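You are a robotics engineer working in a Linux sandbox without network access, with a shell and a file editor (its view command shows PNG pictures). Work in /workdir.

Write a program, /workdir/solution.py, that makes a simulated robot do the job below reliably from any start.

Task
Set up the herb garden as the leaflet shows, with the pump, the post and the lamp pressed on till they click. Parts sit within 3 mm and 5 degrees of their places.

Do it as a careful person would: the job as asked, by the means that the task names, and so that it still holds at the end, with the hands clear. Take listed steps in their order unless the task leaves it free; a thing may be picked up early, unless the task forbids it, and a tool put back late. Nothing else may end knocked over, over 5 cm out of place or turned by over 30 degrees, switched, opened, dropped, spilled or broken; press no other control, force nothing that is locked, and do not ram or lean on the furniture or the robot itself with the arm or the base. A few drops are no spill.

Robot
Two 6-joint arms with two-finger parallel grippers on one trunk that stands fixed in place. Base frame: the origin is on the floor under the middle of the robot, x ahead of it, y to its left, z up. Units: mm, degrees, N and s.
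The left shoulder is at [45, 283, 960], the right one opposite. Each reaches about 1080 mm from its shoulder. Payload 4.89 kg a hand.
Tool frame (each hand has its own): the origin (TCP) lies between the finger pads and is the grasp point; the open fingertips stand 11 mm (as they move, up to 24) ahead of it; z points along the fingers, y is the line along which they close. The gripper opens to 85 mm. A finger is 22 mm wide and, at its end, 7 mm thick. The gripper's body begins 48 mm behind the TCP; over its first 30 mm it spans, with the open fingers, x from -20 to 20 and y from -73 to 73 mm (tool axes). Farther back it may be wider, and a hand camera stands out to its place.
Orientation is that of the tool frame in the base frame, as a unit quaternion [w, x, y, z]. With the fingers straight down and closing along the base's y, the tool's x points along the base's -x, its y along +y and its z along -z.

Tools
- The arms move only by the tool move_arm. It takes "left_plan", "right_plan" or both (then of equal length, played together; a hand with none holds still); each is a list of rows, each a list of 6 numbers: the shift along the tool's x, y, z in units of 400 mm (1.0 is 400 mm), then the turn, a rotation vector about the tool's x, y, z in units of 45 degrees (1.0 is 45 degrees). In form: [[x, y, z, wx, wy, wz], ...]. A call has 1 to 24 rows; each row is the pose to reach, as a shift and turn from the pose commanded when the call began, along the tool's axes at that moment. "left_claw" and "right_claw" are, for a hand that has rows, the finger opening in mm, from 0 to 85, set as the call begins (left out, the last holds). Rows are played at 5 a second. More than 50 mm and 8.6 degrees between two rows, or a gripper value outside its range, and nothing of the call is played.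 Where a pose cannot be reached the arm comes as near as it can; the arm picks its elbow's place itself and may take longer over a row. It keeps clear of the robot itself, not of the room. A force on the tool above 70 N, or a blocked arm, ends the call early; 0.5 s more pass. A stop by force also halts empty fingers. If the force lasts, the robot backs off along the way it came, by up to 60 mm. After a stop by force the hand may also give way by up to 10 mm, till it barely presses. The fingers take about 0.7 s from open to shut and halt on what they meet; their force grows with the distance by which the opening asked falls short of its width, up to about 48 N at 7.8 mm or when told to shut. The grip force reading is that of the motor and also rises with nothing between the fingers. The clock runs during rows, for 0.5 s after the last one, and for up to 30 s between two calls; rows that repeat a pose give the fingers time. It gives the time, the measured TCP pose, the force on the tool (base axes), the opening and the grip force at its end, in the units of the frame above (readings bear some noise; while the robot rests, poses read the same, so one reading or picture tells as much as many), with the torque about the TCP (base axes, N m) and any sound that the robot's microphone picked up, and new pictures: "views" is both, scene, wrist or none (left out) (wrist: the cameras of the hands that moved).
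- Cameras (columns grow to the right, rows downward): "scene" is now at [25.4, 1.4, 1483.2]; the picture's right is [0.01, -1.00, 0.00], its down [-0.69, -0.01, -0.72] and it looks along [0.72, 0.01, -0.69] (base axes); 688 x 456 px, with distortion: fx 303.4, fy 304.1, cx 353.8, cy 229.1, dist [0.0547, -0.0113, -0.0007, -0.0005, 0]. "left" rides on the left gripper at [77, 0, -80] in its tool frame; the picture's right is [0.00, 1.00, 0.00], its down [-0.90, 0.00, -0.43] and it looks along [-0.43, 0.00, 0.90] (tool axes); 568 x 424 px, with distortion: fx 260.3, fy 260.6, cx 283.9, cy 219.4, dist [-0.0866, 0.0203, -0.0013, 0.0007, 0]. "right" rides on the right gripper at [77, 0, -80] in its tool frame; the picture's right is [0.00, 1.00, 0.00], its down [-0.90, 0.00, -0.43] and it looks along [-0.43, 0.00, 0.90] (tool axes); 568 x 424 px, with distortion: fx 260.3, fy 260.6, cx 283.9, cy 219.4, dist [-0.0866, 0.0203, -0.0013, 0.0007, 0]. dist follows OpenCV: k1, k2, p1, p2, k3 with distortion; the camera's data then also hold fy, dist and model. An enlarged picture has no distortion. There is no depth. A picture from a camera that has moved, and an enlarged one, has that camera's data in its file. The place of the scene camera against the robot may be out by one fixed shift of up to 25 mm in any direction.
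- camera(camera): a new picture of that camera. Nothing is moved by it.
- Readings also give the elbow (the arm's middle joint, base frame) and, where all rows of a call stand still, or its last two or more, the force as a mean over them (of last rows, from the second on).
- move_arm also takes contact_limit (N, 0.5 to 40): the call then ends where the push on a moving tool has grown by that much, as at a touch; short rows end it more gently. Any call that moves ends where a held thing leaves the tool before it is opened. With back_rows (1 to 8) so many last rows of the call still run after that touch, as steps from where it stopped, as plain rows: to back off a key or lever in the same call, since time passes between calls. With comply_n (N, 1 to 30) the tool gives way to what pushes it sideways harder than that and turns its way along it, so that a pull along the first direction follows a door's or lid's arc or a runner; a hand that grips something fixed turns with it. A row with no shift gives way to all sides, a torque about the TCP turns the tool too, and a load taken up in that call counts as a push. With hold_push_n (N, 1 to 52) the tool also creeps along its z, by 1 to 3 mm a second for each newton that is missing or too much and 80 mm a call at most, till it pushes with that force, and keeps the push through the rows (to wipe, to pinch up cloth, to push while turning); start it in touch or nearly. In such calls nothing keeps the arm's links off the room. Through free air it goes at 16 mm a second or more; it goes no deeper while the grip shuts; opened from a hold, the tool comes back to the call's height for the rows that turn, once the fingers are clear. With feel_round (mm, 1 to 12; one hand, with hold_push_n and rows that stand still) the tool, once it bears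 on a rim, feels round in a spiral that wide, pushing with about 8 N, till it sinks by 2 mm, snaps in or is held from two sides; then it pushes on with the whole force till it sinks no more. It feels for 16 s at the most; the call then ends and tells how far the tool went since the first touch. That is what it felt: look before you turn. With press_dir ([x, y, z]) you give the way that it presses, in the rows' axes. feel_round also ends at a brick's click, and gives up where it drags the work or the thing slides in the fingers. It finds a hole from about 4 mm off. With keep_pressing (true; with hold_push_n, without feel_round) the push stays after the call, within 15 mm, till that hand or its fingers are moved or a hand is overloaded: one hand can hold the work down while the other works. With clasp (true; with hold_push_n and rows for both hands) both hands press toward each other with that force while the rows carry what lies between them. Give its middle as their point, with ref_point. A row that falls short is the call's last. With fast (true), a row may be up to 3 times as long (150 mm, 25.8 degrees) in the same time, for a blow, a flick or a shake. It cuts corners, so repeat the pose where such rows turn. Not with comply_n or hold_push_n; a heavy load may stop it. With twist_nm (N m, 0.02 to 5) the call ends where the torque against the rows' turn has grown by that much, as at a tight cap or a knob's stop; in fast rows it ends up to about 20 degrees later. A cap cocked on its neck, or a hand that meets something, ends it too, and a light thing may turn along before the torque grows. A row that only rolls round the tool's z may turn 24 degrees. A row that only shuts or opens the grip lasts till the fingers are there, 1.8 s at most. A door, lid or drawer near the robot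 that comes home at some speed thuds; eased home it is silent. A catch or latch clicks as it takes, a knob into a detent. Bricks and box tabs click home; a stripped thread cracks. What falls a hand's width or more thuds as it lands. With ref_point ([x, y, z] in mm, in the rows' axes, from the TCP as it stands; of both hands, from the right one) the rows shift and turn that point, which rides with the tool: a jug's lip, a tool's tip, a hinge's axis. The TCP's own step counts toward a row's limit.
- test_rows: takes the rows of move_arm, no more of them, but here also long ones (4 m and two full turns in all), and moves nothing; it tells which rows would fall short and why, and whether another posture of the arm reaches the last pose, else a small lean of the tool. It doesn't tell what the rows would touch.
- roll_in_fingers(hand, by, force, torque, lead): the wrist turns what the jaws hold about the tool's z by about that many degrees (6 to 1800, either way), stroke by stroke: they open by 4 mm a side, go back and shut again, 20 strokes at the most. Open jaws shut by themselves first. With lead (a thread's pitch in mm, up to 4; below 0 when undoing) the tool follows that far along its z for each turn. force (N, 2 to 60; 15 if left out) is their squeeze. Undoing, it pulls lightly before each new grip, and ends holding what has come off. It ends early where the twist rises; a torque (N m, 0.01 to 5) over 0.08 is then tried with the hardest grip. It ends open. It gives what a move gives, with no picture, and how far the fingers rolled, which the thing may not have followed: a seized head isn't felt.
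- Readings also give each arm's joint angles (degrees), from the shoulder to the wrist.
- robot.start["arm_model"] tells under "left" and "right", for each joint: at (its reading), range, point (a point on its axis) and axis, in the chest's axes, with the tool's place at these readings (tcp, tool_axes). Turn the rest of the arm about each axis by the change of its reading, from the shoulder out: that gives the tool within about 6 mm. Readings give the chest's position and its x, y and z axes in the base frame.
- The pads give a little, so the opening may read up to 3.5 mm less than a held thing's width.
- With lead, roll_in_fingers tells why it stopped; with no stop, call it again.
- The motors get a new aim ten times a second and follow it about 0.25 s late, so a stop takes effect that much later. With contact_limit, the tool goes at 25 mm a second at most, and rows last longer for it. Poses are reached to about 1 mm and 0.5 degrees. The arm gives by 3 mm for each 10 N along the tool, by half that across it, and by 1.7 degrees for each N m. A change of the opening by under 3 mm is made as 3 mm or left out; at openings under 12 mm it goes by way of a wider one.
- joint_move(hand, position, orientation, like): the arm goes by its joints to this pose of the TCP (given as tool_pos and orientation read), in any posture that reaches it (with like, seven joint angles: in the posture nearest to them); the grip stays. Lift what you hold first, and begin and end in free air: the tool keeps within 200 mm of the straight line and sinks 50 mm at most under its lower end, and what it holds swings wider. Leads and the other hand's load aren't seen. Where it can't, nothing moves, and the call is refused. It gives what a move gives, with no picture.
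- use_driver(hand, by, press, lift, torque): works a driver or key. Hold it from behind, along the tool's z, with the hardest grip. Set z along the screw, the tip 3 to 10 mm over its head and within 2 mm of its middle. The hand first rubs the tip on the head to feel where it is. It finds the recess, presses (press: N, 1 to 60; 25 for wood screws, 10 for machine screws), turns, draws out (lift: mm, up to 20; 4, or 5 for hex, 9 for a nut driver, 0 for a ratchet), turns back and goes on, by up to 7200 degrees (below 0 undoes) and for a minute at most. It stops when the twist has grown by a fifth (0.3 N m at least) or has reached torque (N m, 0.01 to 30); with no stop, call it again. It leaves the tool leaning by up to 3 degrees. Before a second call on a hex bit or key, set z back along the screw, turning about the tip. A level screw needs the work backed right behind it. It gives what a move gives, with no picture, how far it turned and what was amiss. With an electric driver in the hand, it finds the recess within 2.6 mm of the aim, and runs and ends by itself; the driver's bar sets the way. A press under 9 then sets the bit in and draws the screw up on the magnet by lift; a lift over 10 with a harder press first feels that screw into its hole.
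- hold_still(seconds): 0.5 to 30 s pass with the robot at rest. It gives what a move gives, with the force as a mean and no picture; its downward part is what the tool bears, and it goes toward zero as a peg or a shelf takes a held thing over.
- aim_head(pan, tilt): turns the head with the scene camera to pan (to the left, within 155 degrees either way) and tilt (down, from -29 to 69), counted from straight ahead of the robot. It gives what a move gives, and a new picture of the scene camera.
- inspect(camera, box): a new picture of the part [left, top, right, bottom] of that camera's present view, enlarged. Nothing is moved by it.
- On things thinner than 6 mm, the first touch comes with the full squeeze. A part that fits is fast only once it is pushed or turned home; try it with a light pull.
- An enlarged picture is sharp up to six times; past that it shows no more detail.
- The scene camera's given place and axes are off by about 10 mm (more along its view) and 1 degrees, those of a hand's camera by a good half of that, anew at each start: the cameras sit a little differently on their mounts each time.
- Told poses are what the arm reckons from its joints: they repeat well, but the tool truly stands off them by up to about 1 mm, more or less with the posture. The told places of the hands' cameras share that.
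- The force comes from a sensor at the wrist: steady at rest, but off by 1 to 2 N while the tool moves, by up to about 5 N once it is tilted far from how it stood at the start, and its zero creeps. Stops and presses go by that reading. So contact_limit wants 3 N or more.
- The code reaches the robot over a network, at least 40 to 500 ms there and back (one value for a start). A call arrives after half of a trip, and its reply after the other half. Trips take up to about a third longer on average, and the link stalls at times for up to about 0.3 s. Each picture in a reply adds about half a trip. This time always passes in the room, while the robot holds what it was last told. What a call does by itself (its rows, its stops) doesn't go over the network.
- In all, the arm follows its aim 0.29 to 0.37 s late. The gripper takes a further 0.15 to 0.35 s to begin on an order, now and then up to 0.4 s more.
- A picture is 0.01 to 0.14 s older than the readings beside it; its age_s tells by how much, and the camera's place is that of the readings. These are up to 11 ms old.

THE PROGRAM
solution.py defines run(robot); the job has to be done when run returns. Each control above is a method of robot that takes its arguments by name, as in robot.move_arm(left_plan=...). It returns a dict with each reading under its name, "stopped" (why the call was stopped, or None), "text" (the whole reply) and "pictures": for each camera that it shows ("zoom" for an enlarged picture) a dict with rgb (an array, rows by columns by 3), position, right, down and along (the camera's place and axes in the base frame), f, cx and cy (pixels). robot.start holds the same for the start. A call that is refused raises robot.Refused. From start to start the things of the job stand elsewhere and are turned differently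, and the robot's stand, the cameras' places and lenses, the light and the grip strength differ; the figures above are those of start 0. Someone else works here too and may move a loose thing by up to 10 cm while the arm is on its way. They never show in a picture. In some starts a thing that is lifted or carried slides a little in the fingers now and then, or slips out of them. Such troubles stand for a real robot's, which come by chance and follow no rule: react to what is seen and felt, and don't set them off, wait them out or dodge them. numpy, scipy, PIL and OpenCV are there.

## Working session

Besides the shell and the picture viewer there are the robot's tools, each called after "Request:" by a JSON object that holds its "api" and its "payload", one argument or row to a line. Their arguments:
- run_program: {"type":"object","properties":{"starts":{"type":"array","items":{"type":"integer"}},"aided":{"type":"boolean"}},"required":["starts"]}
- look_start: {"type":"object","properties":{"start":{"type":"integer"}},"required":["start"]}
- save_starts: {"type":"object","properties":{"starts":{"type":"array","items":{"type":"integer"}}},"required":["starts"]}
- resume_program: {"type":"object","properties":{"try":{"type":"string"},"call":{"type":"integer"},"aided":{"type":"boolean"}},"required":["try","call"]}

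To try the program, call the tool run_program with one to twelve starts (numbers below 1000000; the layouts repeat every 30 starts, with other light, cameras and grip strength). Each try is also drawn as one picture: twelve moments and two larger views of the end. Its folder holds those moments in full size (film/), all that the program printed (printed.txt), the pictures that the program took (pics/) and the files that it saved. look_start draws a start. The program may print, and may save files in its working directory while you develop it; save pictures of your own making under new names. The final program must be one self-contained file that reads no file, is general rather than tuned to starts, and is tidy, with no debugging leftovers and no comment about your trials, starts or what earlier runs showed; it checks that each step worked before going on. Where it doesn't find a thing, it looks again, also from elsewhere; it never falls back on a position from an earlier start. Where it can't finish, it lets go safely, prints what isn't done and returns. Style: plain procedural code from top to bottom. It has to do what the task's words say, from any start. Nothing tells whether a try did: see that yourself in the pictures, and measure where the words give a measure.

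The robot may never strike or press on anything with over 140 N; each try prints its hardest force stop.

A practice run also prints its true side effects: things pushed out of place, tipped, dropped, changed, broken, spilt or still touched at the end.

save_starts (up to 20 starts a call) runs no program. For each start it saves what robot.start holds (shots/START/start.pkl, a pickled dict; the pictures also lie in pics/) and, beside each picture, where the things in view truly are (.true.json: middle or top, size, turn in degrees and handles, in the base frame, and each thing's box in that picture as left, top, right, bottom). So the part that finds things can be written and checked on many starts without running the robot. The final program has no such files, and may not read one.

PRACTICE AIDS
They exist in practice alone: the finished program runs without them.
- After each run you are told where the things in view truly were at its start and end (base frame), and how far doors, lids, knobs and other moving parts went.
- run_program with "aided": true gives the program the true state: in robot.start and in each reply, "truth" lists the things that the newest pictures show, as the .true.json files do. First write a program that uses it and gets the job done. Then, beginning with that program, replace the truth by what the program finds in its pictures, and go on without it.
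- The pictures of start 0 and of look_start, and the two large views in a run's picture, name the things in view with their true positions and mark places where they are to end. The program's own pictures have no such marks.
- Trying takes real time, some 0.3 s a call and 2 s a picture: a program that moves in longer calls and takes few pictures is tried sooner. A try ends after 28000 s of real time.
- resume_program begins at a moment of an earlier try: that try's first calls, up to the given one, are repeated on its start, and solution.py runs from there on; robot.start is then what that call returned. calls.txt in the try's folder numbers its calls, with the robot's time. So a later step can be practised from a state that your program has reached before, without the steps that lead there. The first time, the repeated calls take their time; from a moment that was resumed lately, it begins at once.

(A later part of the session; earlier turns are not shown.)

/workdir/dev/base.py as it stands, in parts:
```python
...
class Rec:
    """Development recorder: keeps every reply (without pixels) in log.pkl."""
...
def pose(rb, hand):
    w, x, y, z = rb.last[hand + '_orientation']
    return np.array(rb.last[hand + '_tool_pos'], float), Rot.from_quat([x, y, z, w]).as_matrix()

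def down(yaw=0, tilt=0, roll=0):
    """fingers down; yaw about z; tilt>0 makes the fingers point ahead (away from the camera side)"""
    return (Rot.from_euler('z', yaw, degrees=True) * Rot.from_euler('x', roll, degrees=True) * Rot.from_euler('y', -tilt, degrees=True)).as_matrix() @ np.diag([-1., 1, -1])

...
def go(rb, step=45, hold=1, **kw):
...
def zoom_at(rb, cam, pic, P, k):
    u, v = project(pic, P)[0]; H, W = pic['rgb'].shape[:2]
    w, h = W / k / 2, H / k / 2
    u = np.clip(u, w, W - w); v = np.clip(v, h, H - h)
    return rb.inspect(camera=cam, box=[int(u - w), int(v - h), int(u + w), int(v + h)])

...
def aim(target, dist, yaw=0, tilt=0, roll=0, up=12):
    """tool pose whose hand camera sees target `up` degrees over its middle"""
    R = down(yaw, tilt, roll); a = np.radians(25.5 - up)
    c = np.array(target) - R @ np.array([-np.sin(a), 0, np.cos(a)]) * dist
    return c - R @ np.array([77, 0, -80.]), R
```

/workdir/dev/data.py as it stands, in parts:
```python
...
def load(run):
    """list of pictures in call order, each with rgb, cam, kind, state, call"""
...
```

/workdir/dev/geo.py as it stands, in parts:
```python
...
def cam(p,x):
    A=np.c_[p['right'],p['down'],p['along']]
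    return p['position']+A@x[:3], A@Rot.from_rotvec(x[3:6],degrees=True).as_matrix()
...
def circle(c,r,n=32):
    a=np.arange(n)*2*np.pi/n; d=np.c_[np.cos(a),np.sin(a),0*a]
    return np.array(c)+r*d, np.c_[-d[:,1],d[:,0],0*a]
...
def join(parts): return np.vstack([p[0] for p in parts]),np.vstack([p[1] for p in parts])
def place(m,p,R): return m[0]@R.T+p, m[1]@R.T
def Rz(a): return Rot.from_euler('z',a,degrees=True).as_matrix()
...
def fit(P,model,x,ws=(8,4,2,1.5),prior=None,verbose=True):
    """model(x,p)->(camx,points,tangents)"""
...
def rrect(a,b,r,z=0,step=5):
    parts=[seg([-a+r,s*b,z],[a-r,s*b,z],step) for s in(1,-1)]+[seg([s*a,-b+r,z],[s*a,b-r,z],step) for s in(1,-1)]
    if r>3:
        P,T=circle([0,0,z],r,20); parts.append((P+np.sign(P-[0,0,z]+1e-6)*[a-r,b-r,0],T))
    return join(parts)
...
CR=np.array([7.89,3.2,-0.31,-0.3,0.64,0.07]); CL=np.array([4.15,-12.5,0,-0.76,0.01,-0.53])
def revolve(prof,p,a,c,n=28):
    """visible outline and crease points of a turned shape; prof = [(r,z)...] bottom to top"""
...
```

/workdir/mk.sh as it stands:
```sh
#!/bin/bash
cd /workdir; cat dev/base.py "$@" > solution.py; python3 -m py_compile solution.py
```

```bash
cd /workdir && cat dev/base.py dev/data.py dev/geo.py dev/mont.py dev/e4.py
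```

```text
import pickle, time
import numpy as np
from PIL import Image
from scipy.spatial.transform import Rotation as Rot

class Rec:
    """Development recorder: keeps every reply (without pixels) in log.pkl."""
    def __init__(s, robot):
        s.r = robot; s.start = robot.start; s.Refused = robot.Refused; s.log = []; s.last = dict(robot.start)
        s.keep('start', {}, robot.start)
    def keep(s, name, kw, r):
        d = {k: v for k, v in r.items() if k != 'pictures'}
        d['pictures'] = {c: {a: b for a, b in p.items() if a != 'rgb'} for c, p in (r.get('pictures') or {}).items()}
        for c, p in (r.get('pictures') or {}).items():
            fn = f'p{len(s.log):03d}_{c}.png'; d['pictures'][c]['file'] = fn
            Image.fromarray(p['rgb']).save(fn, compress_level=1)
        d['state'] = {k: v for k, v in {**s.last, **d}.items() if k.startswith(('left_', 'right_')) or k == 'time'}
        s.log.append((name, kw, d))
        pickle.dump(s.log, open('log.pkl', 'wb'))
    def __getattr__(s, name):
        f = getattr(s.r, name)
        def g(**kw):
            r = f(**kw); s.keep(name, kw, r)
            s.last.update({k: v for k, v in r.items() if k != 'pictures'})
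            return r
        return g

def pose(rb, hand):
    w, x, y, z = rb.last[hand + '_orientation']
    return np.array(rb.last[hand + '_tool_pos'], float), Rot.from_quat([x, y, z, w]).as_matrix()

def down(yaw=0, tilt=0, roll=0):
    """fingers down; yaw about z; tilt>0 makes the fingers point ahead (away from the camera side)"""
    return (Rot.from_euler('z', yaw, degrees=True) * Rot.from_euler('x', roll, degrees=True) * Rot.from_euler('y', -tilt, degrees=True)).as_matrix() @ np.diag([-1., 1, -1])

def rows_for(p0, R0, p1, R1, n):
    rv = Rot.from_matrix(R0.T @ R1).as_rotvec(degrees=True); d = R0.T @ (np.array(p1) - p0)
    return [list(np.r_[d * k / n / 400, rv * k / n / 45]) for k in range(1, n + 1)]

def need(p0, R0, p1, R1, step=45, turn=8):
    return int(max(1, np.ceil(np.linalg.norm(np.array(p1) - p0) / step), np.ceil(np.degrees(Rot.from_matrix(R0.T @ R1).magnitude()) / turn)))

def go(rb, step=45, hold=1, **kw):
    goals = {h: kw.pop(h) for h in ('left', 'right') if h in kw}
    while True:
        n = max(need(*pose(rb, h), *g, step=step) for h, g in goals.items())
        a = {h + '_plan': rows_for(*pose(rb, h), *g, n) for h, g in goals.items()}
        last = n + hold <= 24
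        a = {k: (v + [v[-1]] * hold if last else v[:20]) for k, v in a.items()}
        r = rb.move_arm(**a, **kw)
        if last or r['stopped']:
            return r

def cam_pose(target, dist, yaw=0, tilt=-25.5, roll=0):
    """tool pose whose hand camera looks at target from dist"""
    R = down(yaw, tilt, roll)
    c = np.array(target) - R @ np.array([-0.43, 0, 0.903]) * dist
    return c - R @ np.array([77, 0, -80.]), R

def project(pic, P):
    d = np.atleast_2d(P) - pic['position']
    z = d @ pic['along']; x = d @ pic['right'] / z; y = d @ pic['down'] / z
    if 'dist' in pic:
        k1, k2, p1, p2, k3 = pic['dist']; r2 = x * x + y * y; g = 1 + k1 * r2 + k2 * r2 * r2 + k3 * r2 ** 3
        x, y = x * g + 2 * p1 * x * y + p2 * (r2 + 2 * x * x), y * g + p1 * (r2 + 2 * y * y) + 2 * p2 * x * y
    return np.c_[pic['cx'] + pic['f'] * x, pic['cy'] + pic.get('fy', pic['f']) * y]

def zoom_at(rb, cam, pic, P, k):
    u, v = project(pic, P)[0]; H, W = pic['rgb'].shape[:2]
    w, h = W / k / 2, H / k / 2
    u = np.clip(u, w, W - w); v = np.clip(v, h, H - h)
    return rb.inspect(camera=cam, box=[int(u - w), int(v - h), int(u + w), int(v + h)])

def joints(hand, p, R):
    s = 1 if hand == 'left' else -1
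    a = R[:, 2]; W = np.array(p) - 242 * a - [60, 420 * s, 960]
    r = np.hypot(W[0], W[1])
    if r < 140: return None
    phi = np.arctan2(W[1], W[0]) + s * np.arcsin(134 / r)
    h = np.array([np.cos(phi), np.sin(phi), 0]); n = np.array([-np.sin(phi), np.cos(phi), 0])
    u = np.cross(a, n); u /= np.linalg.norm(u)
    V = W - 100 * u; L = np.hypot(V @ h, V[2])
    if L > 816.99: return None
    q4 = np.degrees(np.arccos((L * L - 425 ** 2 - 392 ** 2) / (2 * 425 * 392)))
    q2 = np.degrees(np.arctan2(V @ h, V[2]) - np.arctan2(392 * np.sin(np.radians(q4)), 425 + 392 * np.cos(np.radians(q4))))
    q5 = q2 + q4 + np.degrees(np.arctan2(u[2], u @ h))
    q6 = np.degrees(np.arccos(-s * (a @ n)))
    q7 = s * np.degrees(np.arctan2(R[:, 1] @ -u, R[:, 0] @ -u))
    return np.array([-s * np.degrees(phi), q2, q4, q5, q6, q7])

def aim(target, dist, yaw=0, tilt=0, roll=0, up=12):
    """tool pose whose hand camera sees target `up` degrees over its middle"""
    R = down(yaw, tilt, roll); a = np.radians(25.5 - up)
    c = np.array(target) - R @ np.array([-np.sin(a), 0, np.cos(a)]) * dist
    return c - R @ np.array([77, 0, -80.]), R
import pickle, numpy as np
from PIL import Image
def load(run):
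    """list of pictures in call order, each with rgb, cam, kind, state, call"""
    L=pickle.load(open(run+'/log.pkl','rb')); out=[]
    for i,(n,kw,d) in enumerate(L):
        for c,p in d['pictures'].items():
            p=dict(p); p['rgb']=np.array(Image.open(run+'/'+p['file'])); p['kind']=c; p['cam']=kw.get('camera',c) if c=='zoom' else c
            p['state']=d['state']; p['call']=i; p['truth']=d.get('truth'); out.append(p)
    return out
import sys; sys.path.insert(0,'/workdir/dev')
from data import *; import cv2
from scipy.optimize import least_squares
from scipy.spatial.transform import Rotation as Rot
from mont import mont
np.set_printoptions(precision=2,suppress=True,linewidth=160)
def cam(p,x):
    A=np.c_[p['right'],p['down'],p['along']]
    return p['position']+A@x[:3], A@Rot.from_rotvec(x[3:6],degrees=True).as_matrix()
def proj(p,x,P):
    c,A=cam(p,x); d=(np.asarray(P,float)-c)@A; k=1+(x[6]/100 if len(x)>6 else 0)
    return d[...,:2]/d[...,2:]*p['f']*k+[p['cx'],p['cy']]+(x[7:9]*p['f']/260 if len(x)>7 else 0)
def plane_view(p,x,O,U,V,w,h,res=4,grid=10):
    """picture resampled on the plane O+uU+vV, u right in -w..w, v up in -h..h"""
    u,v=np.meshgrid(np.arange(-w*res,w*res+1)/res,-np.arange(-h*res,h*res+1)/res)
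    uv=proj(p,x,np.array(O,float)+u[...,None]*np.array(U,float)+v[...,None]*np.array(V,float)).astype('f4')
    im=cv2.remap(p['rgb'],uv[...,0],uv[...,1],cv2.INTER_CUBIC)
    if grid:
        o=im.copy()
        for a in range(-(w//grid)*grid,w+1,grid):
            cv2.line(o,((a+w)*res,0),((a+w)*res,2*h*res),(255,0,255) if a==0 else (0,255,255),1); cv2.putText(im,str(a),((a+w)*res+1,10),0,.35,(255,0,0))
        for a in range(-(h//grid)*grid,h+1,grid):
            cv2.line(o,(0,(h-a)*res),(2*w*res,(h-a)*res),(255,0,255) if a==0 else (0,255,255),1); cv2.putText(im,str(a),(0,(h-a)*res-1),0,.35,(255,0,0))
        im=(0.7*im+0.3*o).astype('u1')
    return im
def circle(c,r,n=32):
    a=np.arange(n)*2*np.pi/n; d=np.c_[np.cos(a),np.sin(a),0*a]
    return np.array(c)+r*d, np.c_[-d[:,1],d[:,0],0*a]
def seg(a,b,step=5):
    a,b=np.array(a,float),np.array(b,float); L=np.linalg.norm(b-a); n=step if step<0 and False else (-step if step<0 else max(2,int(L/step))); t=(np.arange(n)[:,None]+.5)/n
    return a+(b-a)*t, np.tile((b-a)/L,(n,1))
def join(parts): return np.vstack([p[0] for p in parts]),np.vstack([p[1] for p in parts])
def place(m,p,R): return m[0]@R.T+p, m[1]@R.T
def Rz(a): return Rot.from_euler('z',a,degrees=True).as_matrix()
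def edges(p,x,P,T,w):
    if 'g' not in p: p['g']=cv2.GaussianBlur(np.sqrt(p['rgb'].astype('f4')+4),(0,0),.8)
    uv=proj(p,x,P); t=proj(p,x,P+T*.1)-uv; t/=np.linalg.norm(t,axis=1)[:,None]+1e-9; n=np.c_[t[:,1],-t[:,0]]
    s=np.arange(-np.ceil(w)-1,np.ceil(w)+1.01,.5)
    pr=0
    for k in(-1.5,0,1.5):
        q=(uv[:,None]+k*t[:,None]+s[None,:,None]*n[:,None]).astype('f4'); pr=pr+cv2.remap(p['g'],q[...,0],q[...,1],cv2.INTER_LINEAR,borderMode=cv2.BORDER_REPLICATE)/3
    g=np.linalg.norm(pr[:,2:]-pr[:,:-2],axis=2); s=s[1:-1]
    peak=(g[:,1:-1]>=g[:,2:])&(g[:,1:-1]>=g[:,:-2])
    sc=g[:,1:-1]*peak*np.exp(-.5*(s[1:-1]/w)**2); i=sc.argmax(1)+1; r=np.arange(len(i))
    a,b,c=g[r,i-1],g[r,i],g[r,i+1]; off=s[i]+.25*(a-c)/np.minimum(a-2*b+c,-1e-6)
    H,W=p['rgb'].shape[:2]
    ok=(sc.max(1)>.12)&(uv[:,0]>w+2)&(uv[:,0]<W-w-3)&(uv[:,1]>w+2)&(uv[:,1]<H-w-3)
    return uv+n*off[:,None],n,ok*np.minimum(b,.6)/.6
def fit(P,model,x,ws=(8,4,2,1.5),prior=None,verbose=True):
    """model(x,p)->(camx,points,tangents)"""
    x=np.array(x,float); x0=x.copy()
    for w in ws:
        E=[edges(p,*model(x,p),w) for p in P]
        def f(x):
            r=[]
            for p,(e,n,k) in zip(P,E):
                c,Q,_=model(x,p); r.append((((proj(p,c,Q)-e)*n).sum(1)*k)[k>0])
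            return np.concatenate(r+[(x-x0)*(1e-3 if prior is None else prior)])
        x=least_squares(f,x,loss='cauchy',f_scale=w/4,max_nfev=12).x
    r=f(x)
    if verbose: print('n',len(r),'med',np.median(abs(r)).round(3),end=' ')
    return x
def draw(p,c,P,k=2,col=(255,0,255),im=None):
    if im is None: im=cv2.resize(p['rgb'],None,fx=k,fy=k,interpolation=cv2.INTER_CUBIC)
    for u,v in (proj(p,c,P)+.5)*k-.5:
        if abs(u)<1e4 and abs(v)<1e4: cv2.circle(im,(int(u*8),int(v*8)),6,col,-1,cv2.LINE_AA,3)
    return im
def rrect(a,b,r,z=0,step=5):
    parts=[seg([-a+r,s*b,z],[a-r,s*b,z],step) for s in(1,-1)]+[seg([s*a,-b+r,z],[s*a,b-r,z],step) for s in(1,-1)]
    if r>3:
        P,T=circle([0,0,z],r,20); parts.append((P+np.sign(P-[0,0,z]+1e-6)*[a-r,b-r,0],T))
    return join(parts)
def ray(p,x,uv):
    c,A=cam(p,x); d=A@[(uv[0]-p['cx'])/p['f'],(uv[1]-p['cy'])/p['f'],1]; return c,d/np.linalg.norm(d)
def tri(obs):
    M=0;b=0
    for p,x,uv in obs:
        c,d=ray(p,x,uv); N=np.eye(3)-np.outer(d,d); M=M+N; b=b+N@c
    return np.linalg.solve(M,b)
def onz(p,x,uv,z):
    c,d=ray(p,x,uv); return c+d*(z-c[2])/d[2]
CR=np.array([7.89,3.2,-0.31,-0.3,0.64,0.07]); CL=np.array([4.15,-12.5,0,-0.76,0.01,-0.53])
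def revolve(prof,p,a,c,n=28):
    """visible outline and crease points of a turned shape; prof = [(r,z)...] bottom to top"""
    prof=np.array(prof,float); a=a/np.linalg.norm(a); d=c-p; h=d@a; e=d-h*a; L=np.linalg.norm(e); e/=L; s=np.cross(a,e); parts=[]
    t=np.arange(n)*2*np.pi/n; rad=np.outer(np.cos(t),e)+np.outer(np.sin(t),s)
    for r,z in prof: parts.append((p+z*a+r*rad,np.cross(a,rad)))
    for (r0,z0),(r1,z1) in zip(prof,prof[1:]):
        k=(r1-r0)/max(z1-z0,1e-3); cs=np.clip((r0+k*(h-z0))/L,-1,1)
        for sg in(1,-1):
            q=cs*e+sg*np.sqrt(1-cs*cs)*s; parts.append(seg(p+z0*a+r0*q,p+z1*a+r1*q+1e-6,-6))
    P,T=join(parts)
    ry=c-P; ry/=np.linalg.norm(ry,axis=1)[:,None]; Q=(P-p)[:,None]+ry[:,None]*np.r_[.5,1,2:70:2][None,:,None]
    z=Q@a; r=np.linalg.norm(Q-z[...,None]*a,axis=2)
    hid=(r<np.interp(z,prof[:,1],prof[:,0],left=0,right=0)-.15).any(1)
    return P,T,hid
import sys
from PIL import Image
def mont(files,out,cols=2,scale=1.0):
    ims=[Image.open(f).convert('RGB') if isinstance(f,str) else Image.fromarray(f) for f in files]
    ims=[i.resize((int(i.width*scale),int(i.height*scale)),Image.LANCZOS) for i in ims]
    w=max(i.width for i in ims);h=max(i.height for i in ims)
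    W=Image.new('RGB',(w*cols,h*((len(ims)+cols-1)//cols)))
    for k,i in enumerate(ims): W.paste(i,((k%cols)*w,(k//cols)*h))
    W.save(out)
if __name__=='__main__':
    mont(sys.argv[4:],sys.argv[1],int(sys.argv[2]),float(sys.argv[3]))
def rack_centre(rb):
    T=[t for t in rb.start['truth'] if t['name']=='planting deck']
    return T[0]['centre']
def PLAN(dk):
    d=np.array([dk[0],dk[1],753.]); c=np.array([800,-270,750.]); l=np.array([870,350,750.])
    return [(aim(d+[40,70,0],330,0,0,0),aim(c,440,0,15,0)),
      (aim(d+[-40,-70,0],330,0,25,0),aim(c,420,0,-5,0)),
      (aim(d+[0,0,0],330,80,0,10),aim(c,430,65,8,0)),
      (aim(d+[30,0,0],330,150,-10,0),aim(c+[0,-20,0],420,-20,0,0)),
      (aim(d+[-30,50,0],330,0,0,25),aim(c,430,-65,8,0)),
      (aim(d+[0,-50,0],330,-100,10,0),None),
      (aim(l,390,-50,8,0),None),(aim(l,390,0,25,0),None),(aim(l,390,50,5,0),None),(aim([820,50,800],380,-20,10,0),None)]
def run(robot):
    rb = Rec(robot)
    go(rb,left=([650,330,1030],down()),right=([620,-150,1030],down()),hold=3)
    for h in('left','right'):
        rb.inspect(camera=h,box=[40,240,284,422]); rb.inspect(camera=h,box=[284,240,528,422])
    go(rb,left=([650,330,1030],down()),right=([620,-150,1030],down()),hold=6,left_claw=36,right_claw=36)
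    for h in('left','right'):
        rb.inspect(camera=h,box=[162,240,406,422])
    for L,R in PLAN(rack_centre(rb)):
        if R is not None: go(rb,left=L,right=R,hold=3,left_claw=85,right_claw=85)
        else: go(rb,left=L,right=([420,-380,1100],down()),hold=3)
        for h in('left','right')[:2 if R is not None else 1]:
            rb.inspect(camera=h,box=[85,0,483,297])
    go(rb,left=([480,480,1100],down()),right=([420,-380,1100],down()))
    r = rb.aim_head(pan=0, tilt=42); pic = r['pictures']['scene']
    rb.inspect(camera='scene',box=[170,70,540,315])
    zoom_at(rb, 'scene', pic, [800, -270, 770], 3.3)
    if rb.start['left_tool_pos'][0]==672.9:
        go(rb,left=([480,150,1150],down(0,0,0)),right=([480,-150,1150],down(90,0,0)))
        rb.inspect(camera='scene',box=[200,120,500,320])
        for pan in(-45,-90): rb.aim_head(pan=pan,tilt=30)
if __name__=='__main__':
    np.set_printoptions(precision=0,suppress=True)
    for L,R in PLAN([760,440]):
        print(L[0],joints('left',*L),R and (R[0],joints('right',*R)))
```

```bash
cd /workdir && cat dev/cal.py dev/t.py; ls runs/008_start0 runs/008_start0/pics | head -120; ls start0/pics shots/0 shots/0/pics
```

```text
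import sys; sys.path.insert(0,'dev')
from data import *; import cv2, itertools
from scipy.optimize import least_squares
from scipy.spatial.transform import Rotation as Rot
np.set_printoptions(precision=2,suppress=True,linewidth=160)
def norm_pts(pic,uv):
    K=np.array([[pic['f'],0,pic['cx']],[0,pic.get('fy',pic['f']),pic['cy']],[0,0,1]])
    x=cv2.undistortPoints(np.array(uv,float).reshape(-1,1,2),K,np.array(pic.get('dist',[0]*5),float))[:,0]
    return np.c_[x,np.ones(len(x))]
def feats(p):
    g=cv2.cvtColor(p['rgb'],cv2.COLOR_RGB2GRAY)
    k,d=cv2.SIFT_create(2500,contrastThreshold=0.006,enable_precise_upscale=True).detectAndCompute(g,None)
    return norm_pts(p,[a.pt for a in k]),d
def cam(p,x):
    A=np.c_[p['right'],p['down'],p['along']]
    return p['position']+A@x[:3], A@Rot.from_rotvec(x[3:6],degrees=True).as_matrix()
def miss(x,pa,pb,a,b):
    ca,A=cam(pa,x);cb,B=cam(pb,x)
    if len(x)>6: a=a*[1+x[6]/100,1+x[6]/100,1]; b=b*[1+x[6]/100,1+x[6]/100,1]
    ra=a@A.T; rb=b@B.T; ra/=np.linalg.norm(ra,axis=1)[:,None]; rb/=np.linalg.norm(rb,axis=1)[:,None]
    t=cb-ca; t/=np.linalg.norm(t)
    return np.cross(ra,rb)@t/np.sqrt((np.cross(ra,t)**2).sum(1)+(np.cross(rb,t)**2).sum(1))*400
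def pairs(P):
    F=[feats(p) for p in P]; M=[]
    for i,j in itertools.combinations(range(len(P)),2):
        m=[a for a,b in cv2.BFMatcher().knnMatch(F[i][1],F[j][1],k=2) if a.distance<0.75*b.distance]
        a=F[i][0][[q.queryIdx for q in m]]; b=F[j][0][[q.trainIdx for q in m]]
        if len(a)<5: continue
        k=abs(miss(np.zeros(6),P[i],P[j],a,b))<15
        M.append((i,j,a[k],b[k]))
    return M
def solve(P,M,n=6):
    f=lambda x:np.concatenate([miss(x,P[i],P[j],a,b) for i,j,a,b in M])
    x=np.zeros(n)
    for s in(3,1,.4): x=least_squares(f,x,loss='cauchy',f_scale=s).x
    r=f(x); return x,len(r),np.median(abs(r))
if __name__=='__main__':
  D=load(sys.argv[1])
  for h in('left','right'):
    for kind in('zoom',h):
        P=[p for p in D if p['cam']==h and p['kind']==kind and p['call']>0]
        M=pairs(P); print(h,kind,*solve(P,M)); print('   f',*solve(P,M,7))
        for S in([0,1,3,4,6,7],[2,3,5,8,9,10,11],[0,1,3,6,10,11],[0,1,4,7,10,11]):
            print('    ',S,*solve(P,[m for m in M if m[0] in S and m[1] in S]))
from geo import *
import json
D=load('runs/008_start0'); S=[p for p in D if p['kind']=='scene']
def rr(pic,uv):
    K=np.array([[pic['f'],0,pic['cx']],[0,pic.get('fy',pic['f']),pic['cy']],[0,0,1]])
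    x=cv2.undistortPoints(np.array([[uv]],float),K,np.array(pic.get('dist',[0]*5),float))[0,0]
    return np.array(pic['right'])*x[0]+np.array(pic['down'])*x[1]+pic['along']
p=S[-2]
for uv in[(372,199),(366,415),(415,262),(333,311)]:
    r=rr(p,uv); print(uv,p['position']+r*(-625-p['position'][1])/r[1])
for s in(0,1,3,8,12,23):
    D=load(f'runs/008_start{s}'); Z=[p for p in D if p['kind']=='zoom']
    P=[p for p in Z[6:17] if p['cam']=='left']
    dk=[t for t in D[0]['truth'] if t['name']=='planting deck'][0]
    M=join([circle([u,v,0],13.75) for u,v in[(-85,24),(0,24),(85,24),(-42.5,-26),(42.5,-26)]]+[circle([103,-30,0],10.2,24),rrect(135.05,65.05,15)])
    model=lambda x,p:(x[:6],)+place(M,x[6:9],Rz(x[9]))
    x=fit(P,model,[0]*6+dk['centre'][:2]+[753.6,dk['yaw']],(24,16,12,8,6,4,2,1.5,1.5),np.r_[[.01]*6,[.3]*4])
    print(s,x,dk['centre'],dk['yaw'],Z[0]['state']['left_opening'],Z[0]['state']['right_opening'],Z[4]['state']['left_opening'],Z[4]['state']['right_opening'])
    print('   told mount',(Z[0]['position']-Z[0]['state']['left_tool_pos']),Z[0]['along']*100,Z[0]['state']['left_orientation'],D[1]['f'],D[1]['cx'],D[1]['cy'],D[1]['rgb'].shape)
    pickle.dump(x,open(f'v/cal{s}.pkl','wb'))
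runs/008_start0:
calls.txt
film
film.png
log.pkl
p000_left.png
p000_right.png
p000_scene.png
p002_zoom.png
p003_zoom.png
p004_zoom.png
p005_zoom.png
p007_zoom.png
p008_zoom.png
p010_zoom.png
p011_zoom.png
p013_zoom.png
p014_zoom.png
p016_zoom.png
p017_zoom.png
p019_zoom.png
p020_zoom.png
p022_zoom.png
p023_zoom.png
p025_zoom.png
p027_zoom.png
p029_zoom.png
p031_zoom.png
p033_zoom.png
p035_scene.png
p036_zoom.png
p037_zoom.png
p039_zoom.png
p040_scene.png
p041_scene.png
pics
printed.txt
solution.py

runs/008_start0/pics:
000_left.json
000_left.png
000_right.json
000_right.png
000_scene.json
000_scene.png
002_zoom.json
002_zoom.png
003_zoom.json
003_zoom.png
004_zoom.json
004_zoom.png
005_zoom.json
005_zoom.png
007_zoom.json
007_zoom.png
008_zoom.json
008_zoom.png
011_zoom.json
011_zoom.png
012_zoom.json
012_zoom.png
014_zoom.json
014_zoom.png
015_zoom.json
015_zoom.png
018_zoom.json
018_zoom.png
019_zoom.json
019_zoom.png
021_zoom.json
021_zoom.png
022_zoom.json
022_zoom.png
025_zoom.json
025_zoom.png
026_zoom.json
026_zoom.png
028_zoom.json
028_zoom.png
031_zoom.json
031_zoom.png
033_zoom.json
033_zoom.png
036_zoom.json
036_zoom.png
038_zoom.json
038_zoom.png
041_scene.json
041_scene.png
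042_zoom.json
042_zoom.png
043_zoom.json
043_zoom.png
045_zoom.json
045_zoom.png
046_scene.json
046_scene.png
047_scene.json
047_scene.png
shots/0:
pics
start.pkl

shots/0/pics:
000_left.json
000_left.png
000_left.true.json
000_right.json
000_right.png
000_right.true.json
000_scene.json
000_scene.png
000_scene.true.json

start0/pics:
000_left.json
000_left.png
000_right.json
000_right.png
000_scene.json
000_scene.png
```

View /workdir/start0/pics/000_scene.png

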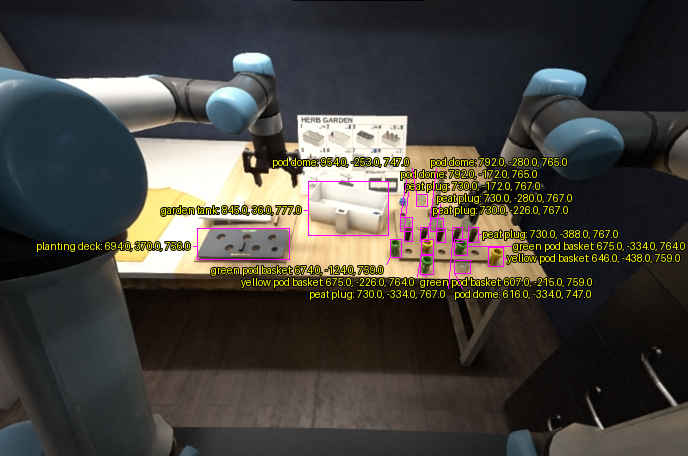

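```bash
cd /workdir && r=runs/008_start0; python3 dev/mont.py v/a.png 3 1 $r/p002_zoom.png $r/p003_zoom.png $r/p007_zoom.png $r/p010_zoom.png $r/p011_zoom.png $r/p014_zoom.png $r/p027_zoom.png $r/p029_zoom.png $r/p033_zoom.png
```

```text
(no output)
```

View /workdir/v/a.png

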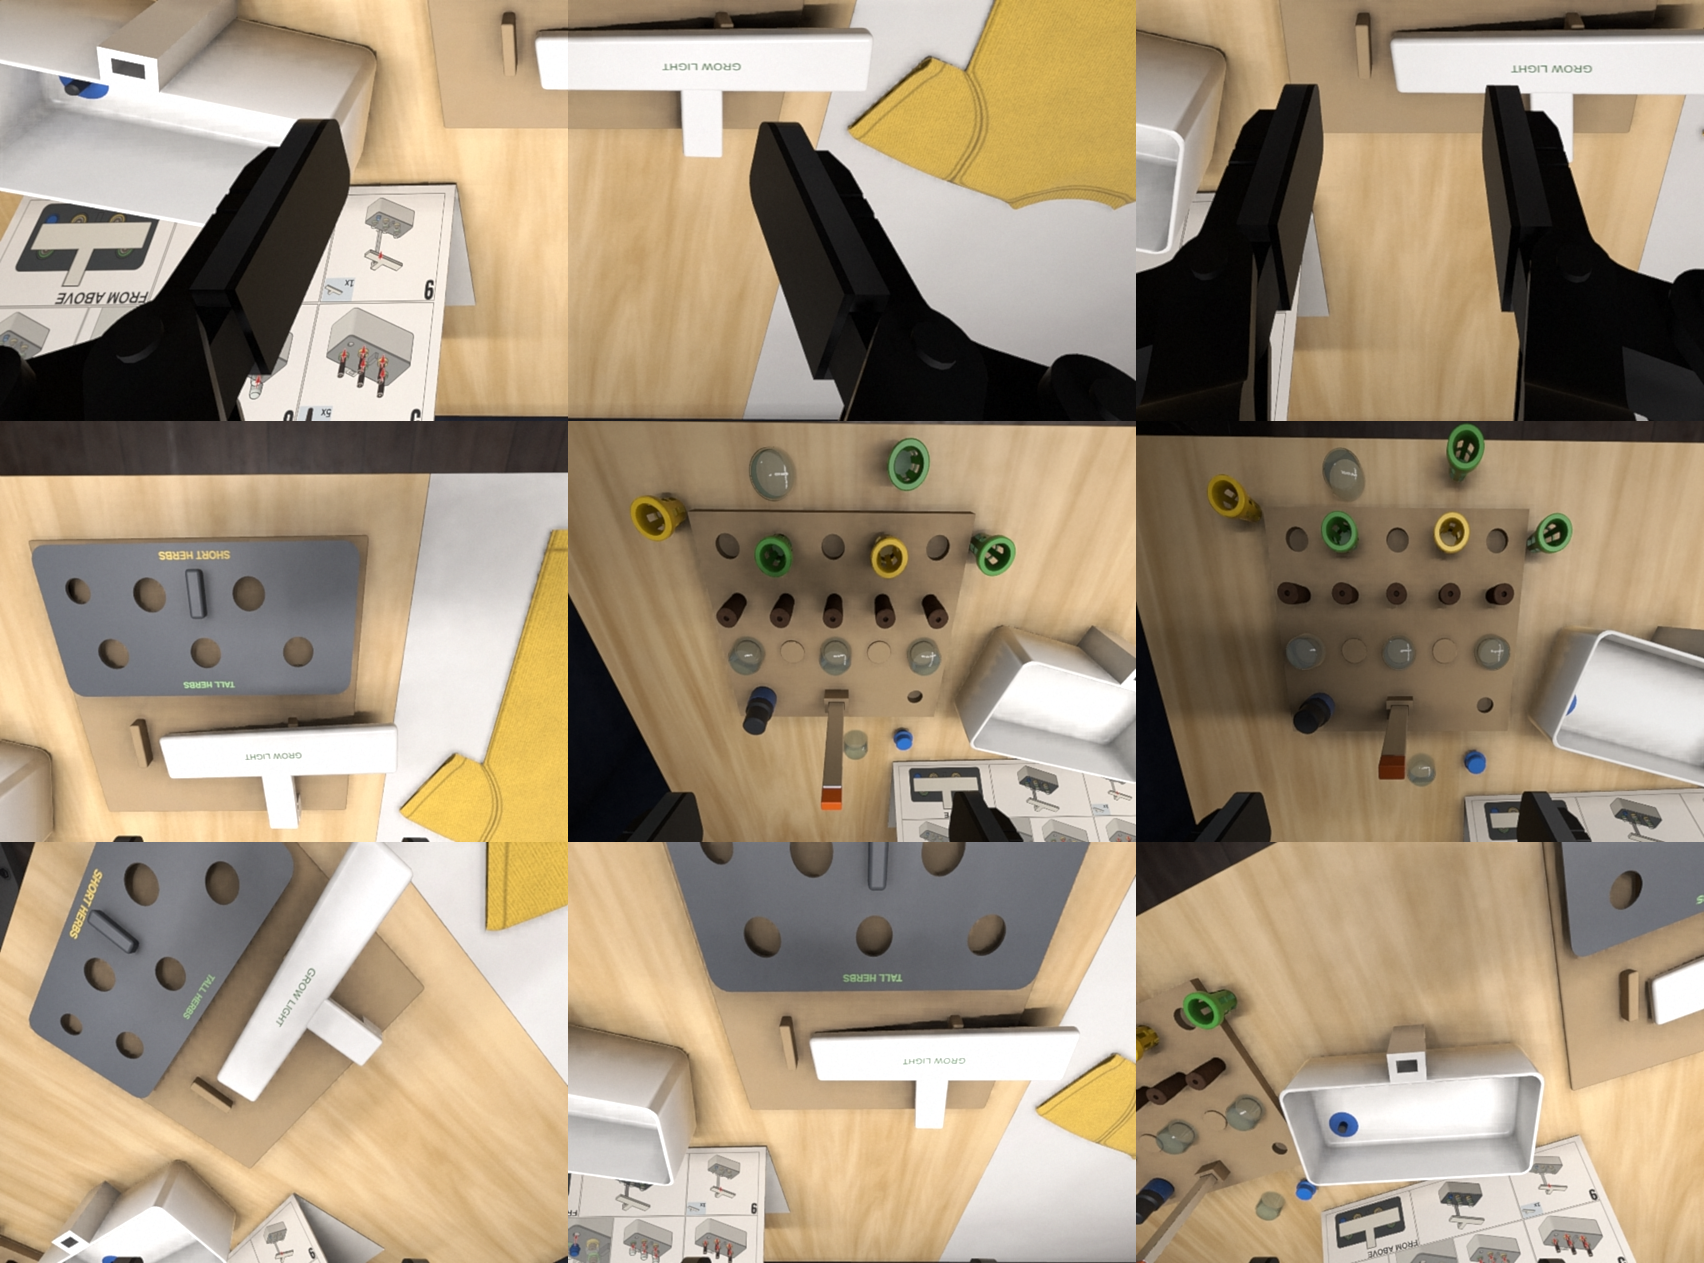

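```bash
cd /workdir && python3 -c "
import json,pickle
L=pickle.load(open('runs/008_start0/log.pkl','rb'))
for t in L[0][2]['truth']: print({k:v for k,v in t.items() if k not in('box','boxes')})
print(L[1][2]['text']); print(L[1][2].keys())
"; cat runs/008_start0/printed.txt | head; head -5 runs/008_start0/calls.txt
```

```text
{'name': 'garden tank', 'centre': [845.0, 36.0, 777.0], 'size': [270.0, 158.0, 95.0], 'yaw': 75.0, 'tilt': 0, 'foot_top_z': [730.0, 825.0]}
{'name': 'planting deck', 'centre': [694.0, 370.0, 756.0], 'size': [270.0, 130.0, 29.0], 'yaw': -90.0, 'tilt': 0, 'foot_top_z': [742.0, 771.0]}
{'name': 'green pod basket', 'centre': [674.0, -124.0, 759.0], 'size': [34.0, 32.0, 58.0], 'yaw': 80.0, 'tilt': 0, 'foot_top_z': [730.0, 788.0]}
{'name': 'peat plug', 'centre': [730.0, -172.0, 767.0], 'size': [21.0, 21.0, 64.0], 'yaw': -90.0, 'tilt': 0, 'foot_top_z': [735.0, 799.0]}
{'name': 'pod dome', 'centre': [792.0, -172.0, 765.0], 'size': [40.0, 40.0, 35.0], 'yaw': -90.0, 'tilt': 0, 'foot_top_z': [748.0, 783.0]}
{'name': 'green pod basket', 'centre': [607.0, -215.0, 759.0], 'size': [34.0, 32.0, 58.0], 'yaw': 178.0, 'tilt': 0, 'foot_top_z': [730.0, 788.0]}
{'name': 'peat plug', 'centre': [730.0, -226.0, 767.0], 'size': [21.0, 21.0, 64.0], 'yaw': -90.0, 'tilt': 0, 'foot_top_z': [735.0, 799.0]}
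{'name': 'pod dome', 'centre': [616.0, -334.0, 747.0], 'size': [40.0, 40.0, 35.0], 'yaw': -91.0, 'tilt': 0, 'foot_top_z': [730.0, 765.0]}
{'name': 'green pod basket', 'centre': [675.0, -334.0, 764.0], 'size': [34.0, 32.0, 58.0], 'yaw': -90.0, 'tilt': 0, 'foot_top_z': [735.0, 793.0]}
{'name': 'peat plug', 'centre': [730.0, -280.0, 767.0], 'size': [21.0, 21.0, 64.0], 'yaw': -90.0, 'tilt': 0, 'foot_top_z': [735.0, 799.0]}
{'name': 'pod dome', 'centre': [792.0, -280.0, 765.0], 'size': [40.0, 40.0, 35.0], 'yaw': -90.0, 'tilt': 0, 'foot_top_z': [748.0, 783.0]}
{'name': 'yellow pod basket', 'centre': [675.0, -226.0, 764.0], 'size': [34.0, 32.0, 58.0], 'yaw': -90.0, 'tilt': 0, 'foot_top_z': [735.0, 793.0]}
{'name': 'peat plug', 'centre': [730.0, -334.0, 767.0], 'size': [21.0, 21.0, 64.0], 'yaw': -90.0, 'tilt': 0, 'foot_top_z': [735.0, 799.0]}
{'name': 'pod dome', 'centre': [954.0, -253.0, 747.0], 'size': [40.0, 40.0, 35.0], 'yaw': 38.0, 'tilt': 0, 'foot_top_z': [730.0, 765.0]}
{'name': 'yellow pod basket', 'centre': [646.0, -438.0, 759.0], 'size': [34.0, 32.0, 58.0], 'yaw': -36.0, 'tilt': 0, 'foot_top_z': [730.0, 788.0]}
{'name': 'peat plug', 'centre': [730.0, -388.0, 767.0], 'size': [21.0, 21.0, 64.0], 'yaw': -90.0, 'tilt': 0, 'foot_top_z': [735.0, 799.0]}
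time: 2.3
left_tool_pos: [649.7, 329.6, 1030.2]
left_orientation: [0.0, -0.001, 1.0, 0.0]
left_wrist_force: [0.5, 0.2, 0.3]
left_mean force: [-0.1, 0.31, 0.04]
left_moment: [-0.03, 0.06, 0.0]
left_opening: 85.2
left_gripper_force: 0.1
left_joint angles: [-4.3, 14.0, 0.0, 90.9, 104.8, 90.0, -4.2]
left_elbow: [163.1, 420.9, 1372.2]
right_tool_pos: [620.4, -149.9, 1030.4]
right_orientation: [0.0, 0.0, 1.0, 0.0]
right_wrist_force: [0.1, 0.3, -0.2]
right_mean force: [0.33, 0.6, 0.2]
right_moment: [-0.06, 0.01, 0.0]
right_opening: 85.2
right_gripper_force: 0.0
right_joint angles: [13.3, 17.3, 0.0, 86.4, 103.8, 90.0, 13.3]
right_elbow: [182.3, -384.1, 1365.9]
left joints allow a turn about the tool's z of: [170.0, -180.0]
right joints allow a turn about the tool's z of: [160.0, -180.0]
chest position: [-0.1, 0.1, 960.1]
chest axes: [[1.0, 0.0, 0.0], [0.0, 1.0, 0.0001], [0.0, -0.0001, 1.0]]
head pan, tilt: [0.7, 43.7]
dict_keys(['stopped', 'text', 'time', 'left_tool_pos', 'left_orientation', 'left_wrist_force', 'left_mean force', 'left_moment', 'left_opening', 'left_gripper_force', 'left_joint angles', 'left_elbow', 'right_tool_pos', 'right_orientation', 'right_wrist_force', 'right_mean force', 'right_moment', 'right_opening', 'right_gripper_force', 'right_joint angles', 'right_elbow', "left joints allow a turn about the tool's z of", "right joints allow a turn about the tool's z of", 'chest position', 'chest axes', 'head pan, tilt', 'truth', 'pictures', 'state'])
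1 2.3 s move_arm
2 2.4 s inspect
3 2.5 s inspect
4 2.6 s inspect
5 2.7 s inspect
```

```bash
cd /workdir && sed -e '1,2d' -e '/from mont/d' dev/geo.py > dev/geo_inc.py && sed -i '1i import cv2' dev/geo_inc.py && cat > dev/phys.py <<'EOF'
CAM={'left':CL,'right':CR}
PUMP=[(17,0),(17,39),(14,42),(14,67),(12,69)]
CAP=[(9.3,0),(10,10.4),(15,10.4),(15,12.3),(12.5,13.4),(12.5,25),(11.5,26)]
TANK=join([rrect(135,65,15),rrect(132,62,12),place(rrect(10.2,6.2,0,step=3),[0,80,0],np.eye(3))])
DECK=join([circle([u,v,0],13.75) for u,v in[(-85,24),(0,24),(85,24),(-42.5,-26),(42.5,-26)]]+[circle([103,-30,0],10.2,24),rrect(135.05,65.05,15)])
def tip(w): return np.sqrt(57.5**2-(w/2-5.5)**2)-33
def say(rb,tag,h,r):
    extra={k:v for k,v in r.items() if not k.startswith(('left_','right_','left j','right j','chest','head','text','truth','pictures','time','stopped'))}
    print(len(rb.log)-1,tag,'t',r['time'],r[h+'_tool_pos'],'F',r.get(h+'_mean force',r[h+'_wrist_force']),'M',r[h+'_moment'],'w',r[h+'_opening'],r[h+'_gripper_force'],r['stopped'] or '',extra or '')
def mv(rb,h,p,R=None,tag=None,**kw):
    R=pose(rb,h)[1] if R is None else R
    if 'claw' in kw: kw[h+'_claw']=kw.pop('claw')
    r=go(rb,**{h:(np.array(p,float),R)},**kw)
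    if tag or r['stopped']: say(rb,tag,h,r)
    return r
def rel(rb,h,d,**kw): return mv(rb,h,pose(rb,h)[0]+d,**kw)
def claw(rb,h,w,tag='claw'):
    r=rb.move_arm(**{h+'_plan':[[0]*6]*5,h+'_claw':w}); say(rb,tag,h,r); return r
def snap(rb,h,P=None,k=2.5):
    if P is None: return rb.inspect(camera=h,box=[85,0,483,297])['pictures']['zoom']
    p,R=pose(rb,h); c=p+R@[77,0,-80]; A=R@np.array([[0,1,0],[-.903,0,-.43],[-.43,0,.903]]).T
    pic=dict(position=c,right=A[:,0],down=A[:,1],along=A[:,2],f=260,cx=284,cy=219,rgb=np.zeros((424,568)))
    return zoom_at(rb,h,pic,P,k)['pictures']['zoom']
def scene(rb,P,k=3.5):
    return zoom_at(rb,'scene',rb.scene,P,k)['pictures']['zoom']
def truth(r,name): return [t for t in r['truth'] if t['name']==name]
def fit_flat(pics,h,M,x,ws=(8,5,3,2,1.5)):
    return fit(pics,lambda x,p:(CAM[h],)+place(M,x[:3],Rz(x[3])),x,ws,verbose=False)
def fit_round(pics,h,prof,x,ws=(12,8,5,3,2,1.5)):
    Z=np.array([0,0,1.]); x=np.array(x,float)
    for p in pics: p['vis']=~revolve(prof,x,Z,cam(p,CAM[h])[0])[2]
    def model(x,p):
        P,T,_=revolve(prof,x,Z,cam(p,CAM[h])[0]); return CAM[h],P[p['vis']],T[p['vis']]
    return fit(pics,model,x,ws,verbose=False)
def press(rb,h,n,tag='press',rows=5,**kw):
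    r=rb.move_arm(**{h+'_plan':[[0]*6]*rows},hold_push_n=n,**kw); say(rb,tag,h,r); return r
EOF
cat > dev/e5.py <<'EOF'
def run(robot):
    rb=Rec(robot); rb.scene=rb.start['pictures']['scene']; L,R='left','right'
    t=truth(rb.start,'garden tank')[0]; T=Rz(t['yaw']); c=np.r_[t['centre'][:2],825]-14*T[:,1]
    g=c+T@[0,77.5,0]; G=down(t['yaw'])
    mv(rb,L,g+[0,0,100],G,claw=50,tag='over'); mv(rb,L,g+[0,0,-5],G,step=20,tag='at'); claw(rb,L,0)
    rel(rb,L,[0,0,15],step=5,hold=3,tag='lift'); scene(rb,c)
    rel(rb,L,[-100,28,0],step=15,hold=3,tag='moved')
    rel(rb,L,[0,0,-18],step=5,contact_limit=5,tag='down'); claw(rb,L,50); rel(rb,L,[0,0,100])
    c=c+[-100,28,0]
    go(rb,left=([480,480,1100],down()),right=aim(c,300,30,10,0),hold=3); P=[snap(rb,R)]
    mv(rb,R,*aim(c,260,-20,10,0),hold=3); P.append(snap(rb,R))
    x=fit_flat(P,R,TANK,[*c,t['yaw']],(16,12,8,5,3,2,1.5)); print('tank',x); c=x[:3]; T=Rz(x[3])
    s=c+T@[-102,-30,-80]
    S=[]
    for yaw in(0,70,-70):
        mv(rb,R,*aim(s,230,yaw,10,0,up=8),hold=3); S.append(snap(rb,R,s,4))
    x=fit(S,lambda x,p:(CR,)+circle(x[:3],x[3]),[*s[:2],739,20],(24,16,12,8,5,3,2),verbose=False); print('seat',x,T.T@(x[:3]-c)); s=x[:3]
    p=np.array([860,-380,748.]); P=[]
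    rel(rb,R,[0,0,120])
    for yaw in(0,60):
        mv(rb,R,*aim(p+[0,0,35],300,yaw,5,0),hold=3); P.append(snap(rb,R,p+[0,0,35],4))
    p=fit_round(P,R,PUMP,p,(24,16,12,8,5,3,2)); print('pump',p)
    G=down(75); dz=69-14+tip(28)
    mv(rb,R,p+[0,0,250],G,claw=45); mv(rb,R,p+[0,0,dz+30],G); mv(rb,R,p+[0,0,dz],G,step=10,hold=2,tag='at'); claw(rb,R,0)
    rel(rb,R,[0,0,30],step=5,hold=3,tag='lift'); rel(rb,R,[0,0,150]); snap(rb,R,pose(rb,R)[0]-[0,0,30],2.5)
    mv(rb,R,[s[0],s[1],1000],G); mv(rb,R,s+[0,0,dz+25],G,step=25,hold=3,tag='over'); snap(rb,R,s+[0,0,30],2.5)
    mv(rb,R,s+[0,0,dz-5],G,step=4,contact_limit=5,tag='touch')
    for n in(10,20,30,45): press(rb,R,n,rows=8)
    claw(rb,R,36); rel(rb,R,[0,0,120]); snap(rb,R,s+[0,0,30],2.5); scene(rb,c)
    mv(rb,R,[500,-300,1100],down())
EOF
./mk.sh dev/geo_inc.py dev/phys.py dev/e5.py
```

```text
(no output)
```

Request:
{"api": "run_program", "payload": {
  "starts": [0],
  "aided": true
}}

```text
start 0: the program ran to its end; ended at 78 s after 44 calls; force stops 0; side effects: none; picture: runs/009_start0/film.png
truly, at the start (base frame, mm): garden tank middle [845.0, 36.0, 777.0], turned 75.0 degrees; planting deck middle [694.0, 370.0, 756.0], turned -90.0 degrees; green pod basket middle [674.0, -124.0, 759.0], turned 80.0 degrees; peat plug middle [730.0, -172.0, 767.0], turned -90.0 degrees; pod dome middle [792.0, -172.0, 765.0], turned -90.0 degrees; green pod basket middle [607.0, -215.0, 759.0], turned 178.0 degrees; peat plug middle [730.0, -226.0, 767.0], turned -90.0 degrees; pod dome middle [616.0, -334.0, 747.0], turned -91.0 degrees; green pod basket middle [675.0, -334.0, 764.0], turned -90.0 degrees; peat plug middle [730.0, -280.0, 767.0], turned -90.0 degrees; pod dome middle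 [792.0, -280.0, 765.0], turned -90.0 degrees; yellow pod basket middle [675.0, -226.0, 764.0], turned -90.0 degrees; peat plug middle [730.0, -334.0, 767.0], turned -90.0 degrees; pod dome middle [954.0, -253.0, 747.0], turned 38.0 degrees; yellow pod basket middle [646.0, -438.0, 759.0], turned -36.0 degrees; peat plug middle [730.0, -388.0, 767.0], turned -90.0 degrees
truly, at the end (base frame, mm): garden tank middle [747.0, 64.0, 777.0], turned 75.0 degrees; planting deck middle [694.0, 370.0, 756.0], turned -90.0 degrees; green pod basket middle [674.0, -124.0, 759.0], turned 80.0 degrees; peat plug middle [730.0, -172.0, 767.0], turned -90.0 degrees; pod dome middle [792.0, -172.0, 765.0], turned -90.0 degrees; green pod basket middle [607.0, -215.0, 759.0], turned 178.0 degrees; peat plug middle [730.0, -226.0, 767.0], turned -90.0 degrees; pod dome middle [616.0, -334.0, 747.0], turned -91.0 degrees; green pod basket middle [675.0, -334.0, 764.0], turned -90.0 degrees; peat plug middle [730.0, -280.0, 767.0], turned -90.0 degrees; pod dome middle [792.0, -280.0, 765.0], turned -90.0 degrees; yellow pod basket middle [675.0, -226.0, 764.0], turned -90.0 degrees; peat plug middle [730.0, -334.0, 767.0], turned -90.0 degrees; pod dome middle [954.0, -253.0, 747.0], turned 38.0 degrees; yellow pod basket middle [646.0, -438.0, 759.0], turned -36.0 degrees; peat plug middle [730.0, -388.0, 767.0], turned -90.0 degrees
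1 over t 3.0 [783.2, 52.3, 924.9] F [-0.3, 0.3, 0.0] M [-0.04, -0.04, 0.02] w 50.4 0.1  
2 at t 5.0 [784.0, 52.2, 820.1] F [-0.1, 0.2, 0.2] M [-0.03, 0.0, 0.01] w 50.4 0.1  
3 claw t 7.0 [783.9, 52.3, 820.1] F [-0.42, 0.43, 0.71] M [0.2, 0.72, -0.07] w 32.1 48.0  
4 lift t 10.0 [784.6, 52.7, 835.2] F [-0.2, 0.18, -14.24] M [0.22, 0.86, -0.01] w 32.1 48.1  
6 moved t 12.7 [684.8, 80.9, 835.6] F [-0.12, 0.33, -14.14] M [0.26, 0.98, 0.01] w 32.1 47.8  
7 down t 14.4 [685.1, 80.8, 820.2] F [-0.1, 0.5, -11.9] M [0.35, 0.88, 0.05] w 32.1 47.8 stopped in row 5 (left hand): the force on the tool changed by as much as was asked; the commanded pose now lies on the row's line, as far along as the tool got 
8 claw t 17.3 [684.4, 80.8, 819.5] F [-0.27, 0.13, -1.07] M [0.0, 0.01, 0.02] w 49.5 0.0  
tank [759.93  58.99 823.07  74.85]
seat [760.16 -44.98 742.41  19.96] [-100.29  -27.41  -80.66]
pump [ 859.28 -381.44  748.28]
27 at t 47.9 [859.3, -381.7, 827.4] F [-0.01, 0.06, 0.22] M [0.03, 0.01, 0.01] w 45.3 0.1  
28 claw t 50.1 [859.3, -381.7, 827.5] F [-0.17, 0.05, 0.44] M [0.01, 0.0, 0.01] w 26.7 47.9  
29 lift t 52.6 [859.6, -381.5, 857.4] F [-0.08, 0.22, -0.71] M [-0.06, -0.04, 0.0] w 26.7 48.0  
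33 over t 59.6 [760.6, -44.3, 846.5] F [0.14, 0.16, -0.57] M [-0.04, -0.01, 0.01] w 26.7 48.4  
35 touch t 61.8 [760.3, -45.0, 827.0] F [0.1, 0.2, -2.5] M [-0.03, -0.04, 0.04] w 26.7 47.9 stopped in row 7 (right hand): the force on the tool changed by as much as was asked; the commanded pose now lies on the row's line, as far along as the tool got 
36 press t 64.0 [760.8, -45.0, 826.3] F [-2.46, -0.98, 8.46] M [-0.1, 0.17, 0.02] w 26.7 47.4  
37 press t 66.3 [760.6, -45.1, 821.6] F [-4.08, -1.89, 15.94] M [-0.08, 0.31, 0.01] w 26.7 48.0  {'heard': 'snap'}
38 press t 68.5 [760.5, -45.3, 821.5] F [-7.03, -3.75, 27.65] M [-0.05, 0.38, 0.01] w 26.7 47.6  
39 press t 70.8 [760.6, -44.2, 817.6] F [-11.84, -5.5, 40.11] M [-0.05, 0.4, 0.01] w 26.7 47.6  
40 claw t 73.6 [761.2, -44.4, 817.6] F [-0.07, 0.14, 0.02] M [-0.01, -0.02, 0.0] w 36.0 0.0
```

```bash
cd /workdir && r=runs/009_start0; ls $r/p0*zoom* | tr '\n' ' '; python3 dev/mont.py v/a.png 4 0.75 $r/p0*zoom*
```

```text
runs/009_start0/p005_zoom.png runs/009_start0/p011_zoom.png runs/009_start0/p013_zoom.png runs/009_start0/p015_zoom.png runs/009_start0/p017_zoom.png runs/009_start0/p019_zoom.png runs/009_start0/p022_zoom.png runs/009_start0/p024_zoom.png runs/009_start0/p031_zoom.png runs/009_start0/p034_zoom.png runs/009_start0/p042_zoom.png runs/009_start0/p043_zoom.png 
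```

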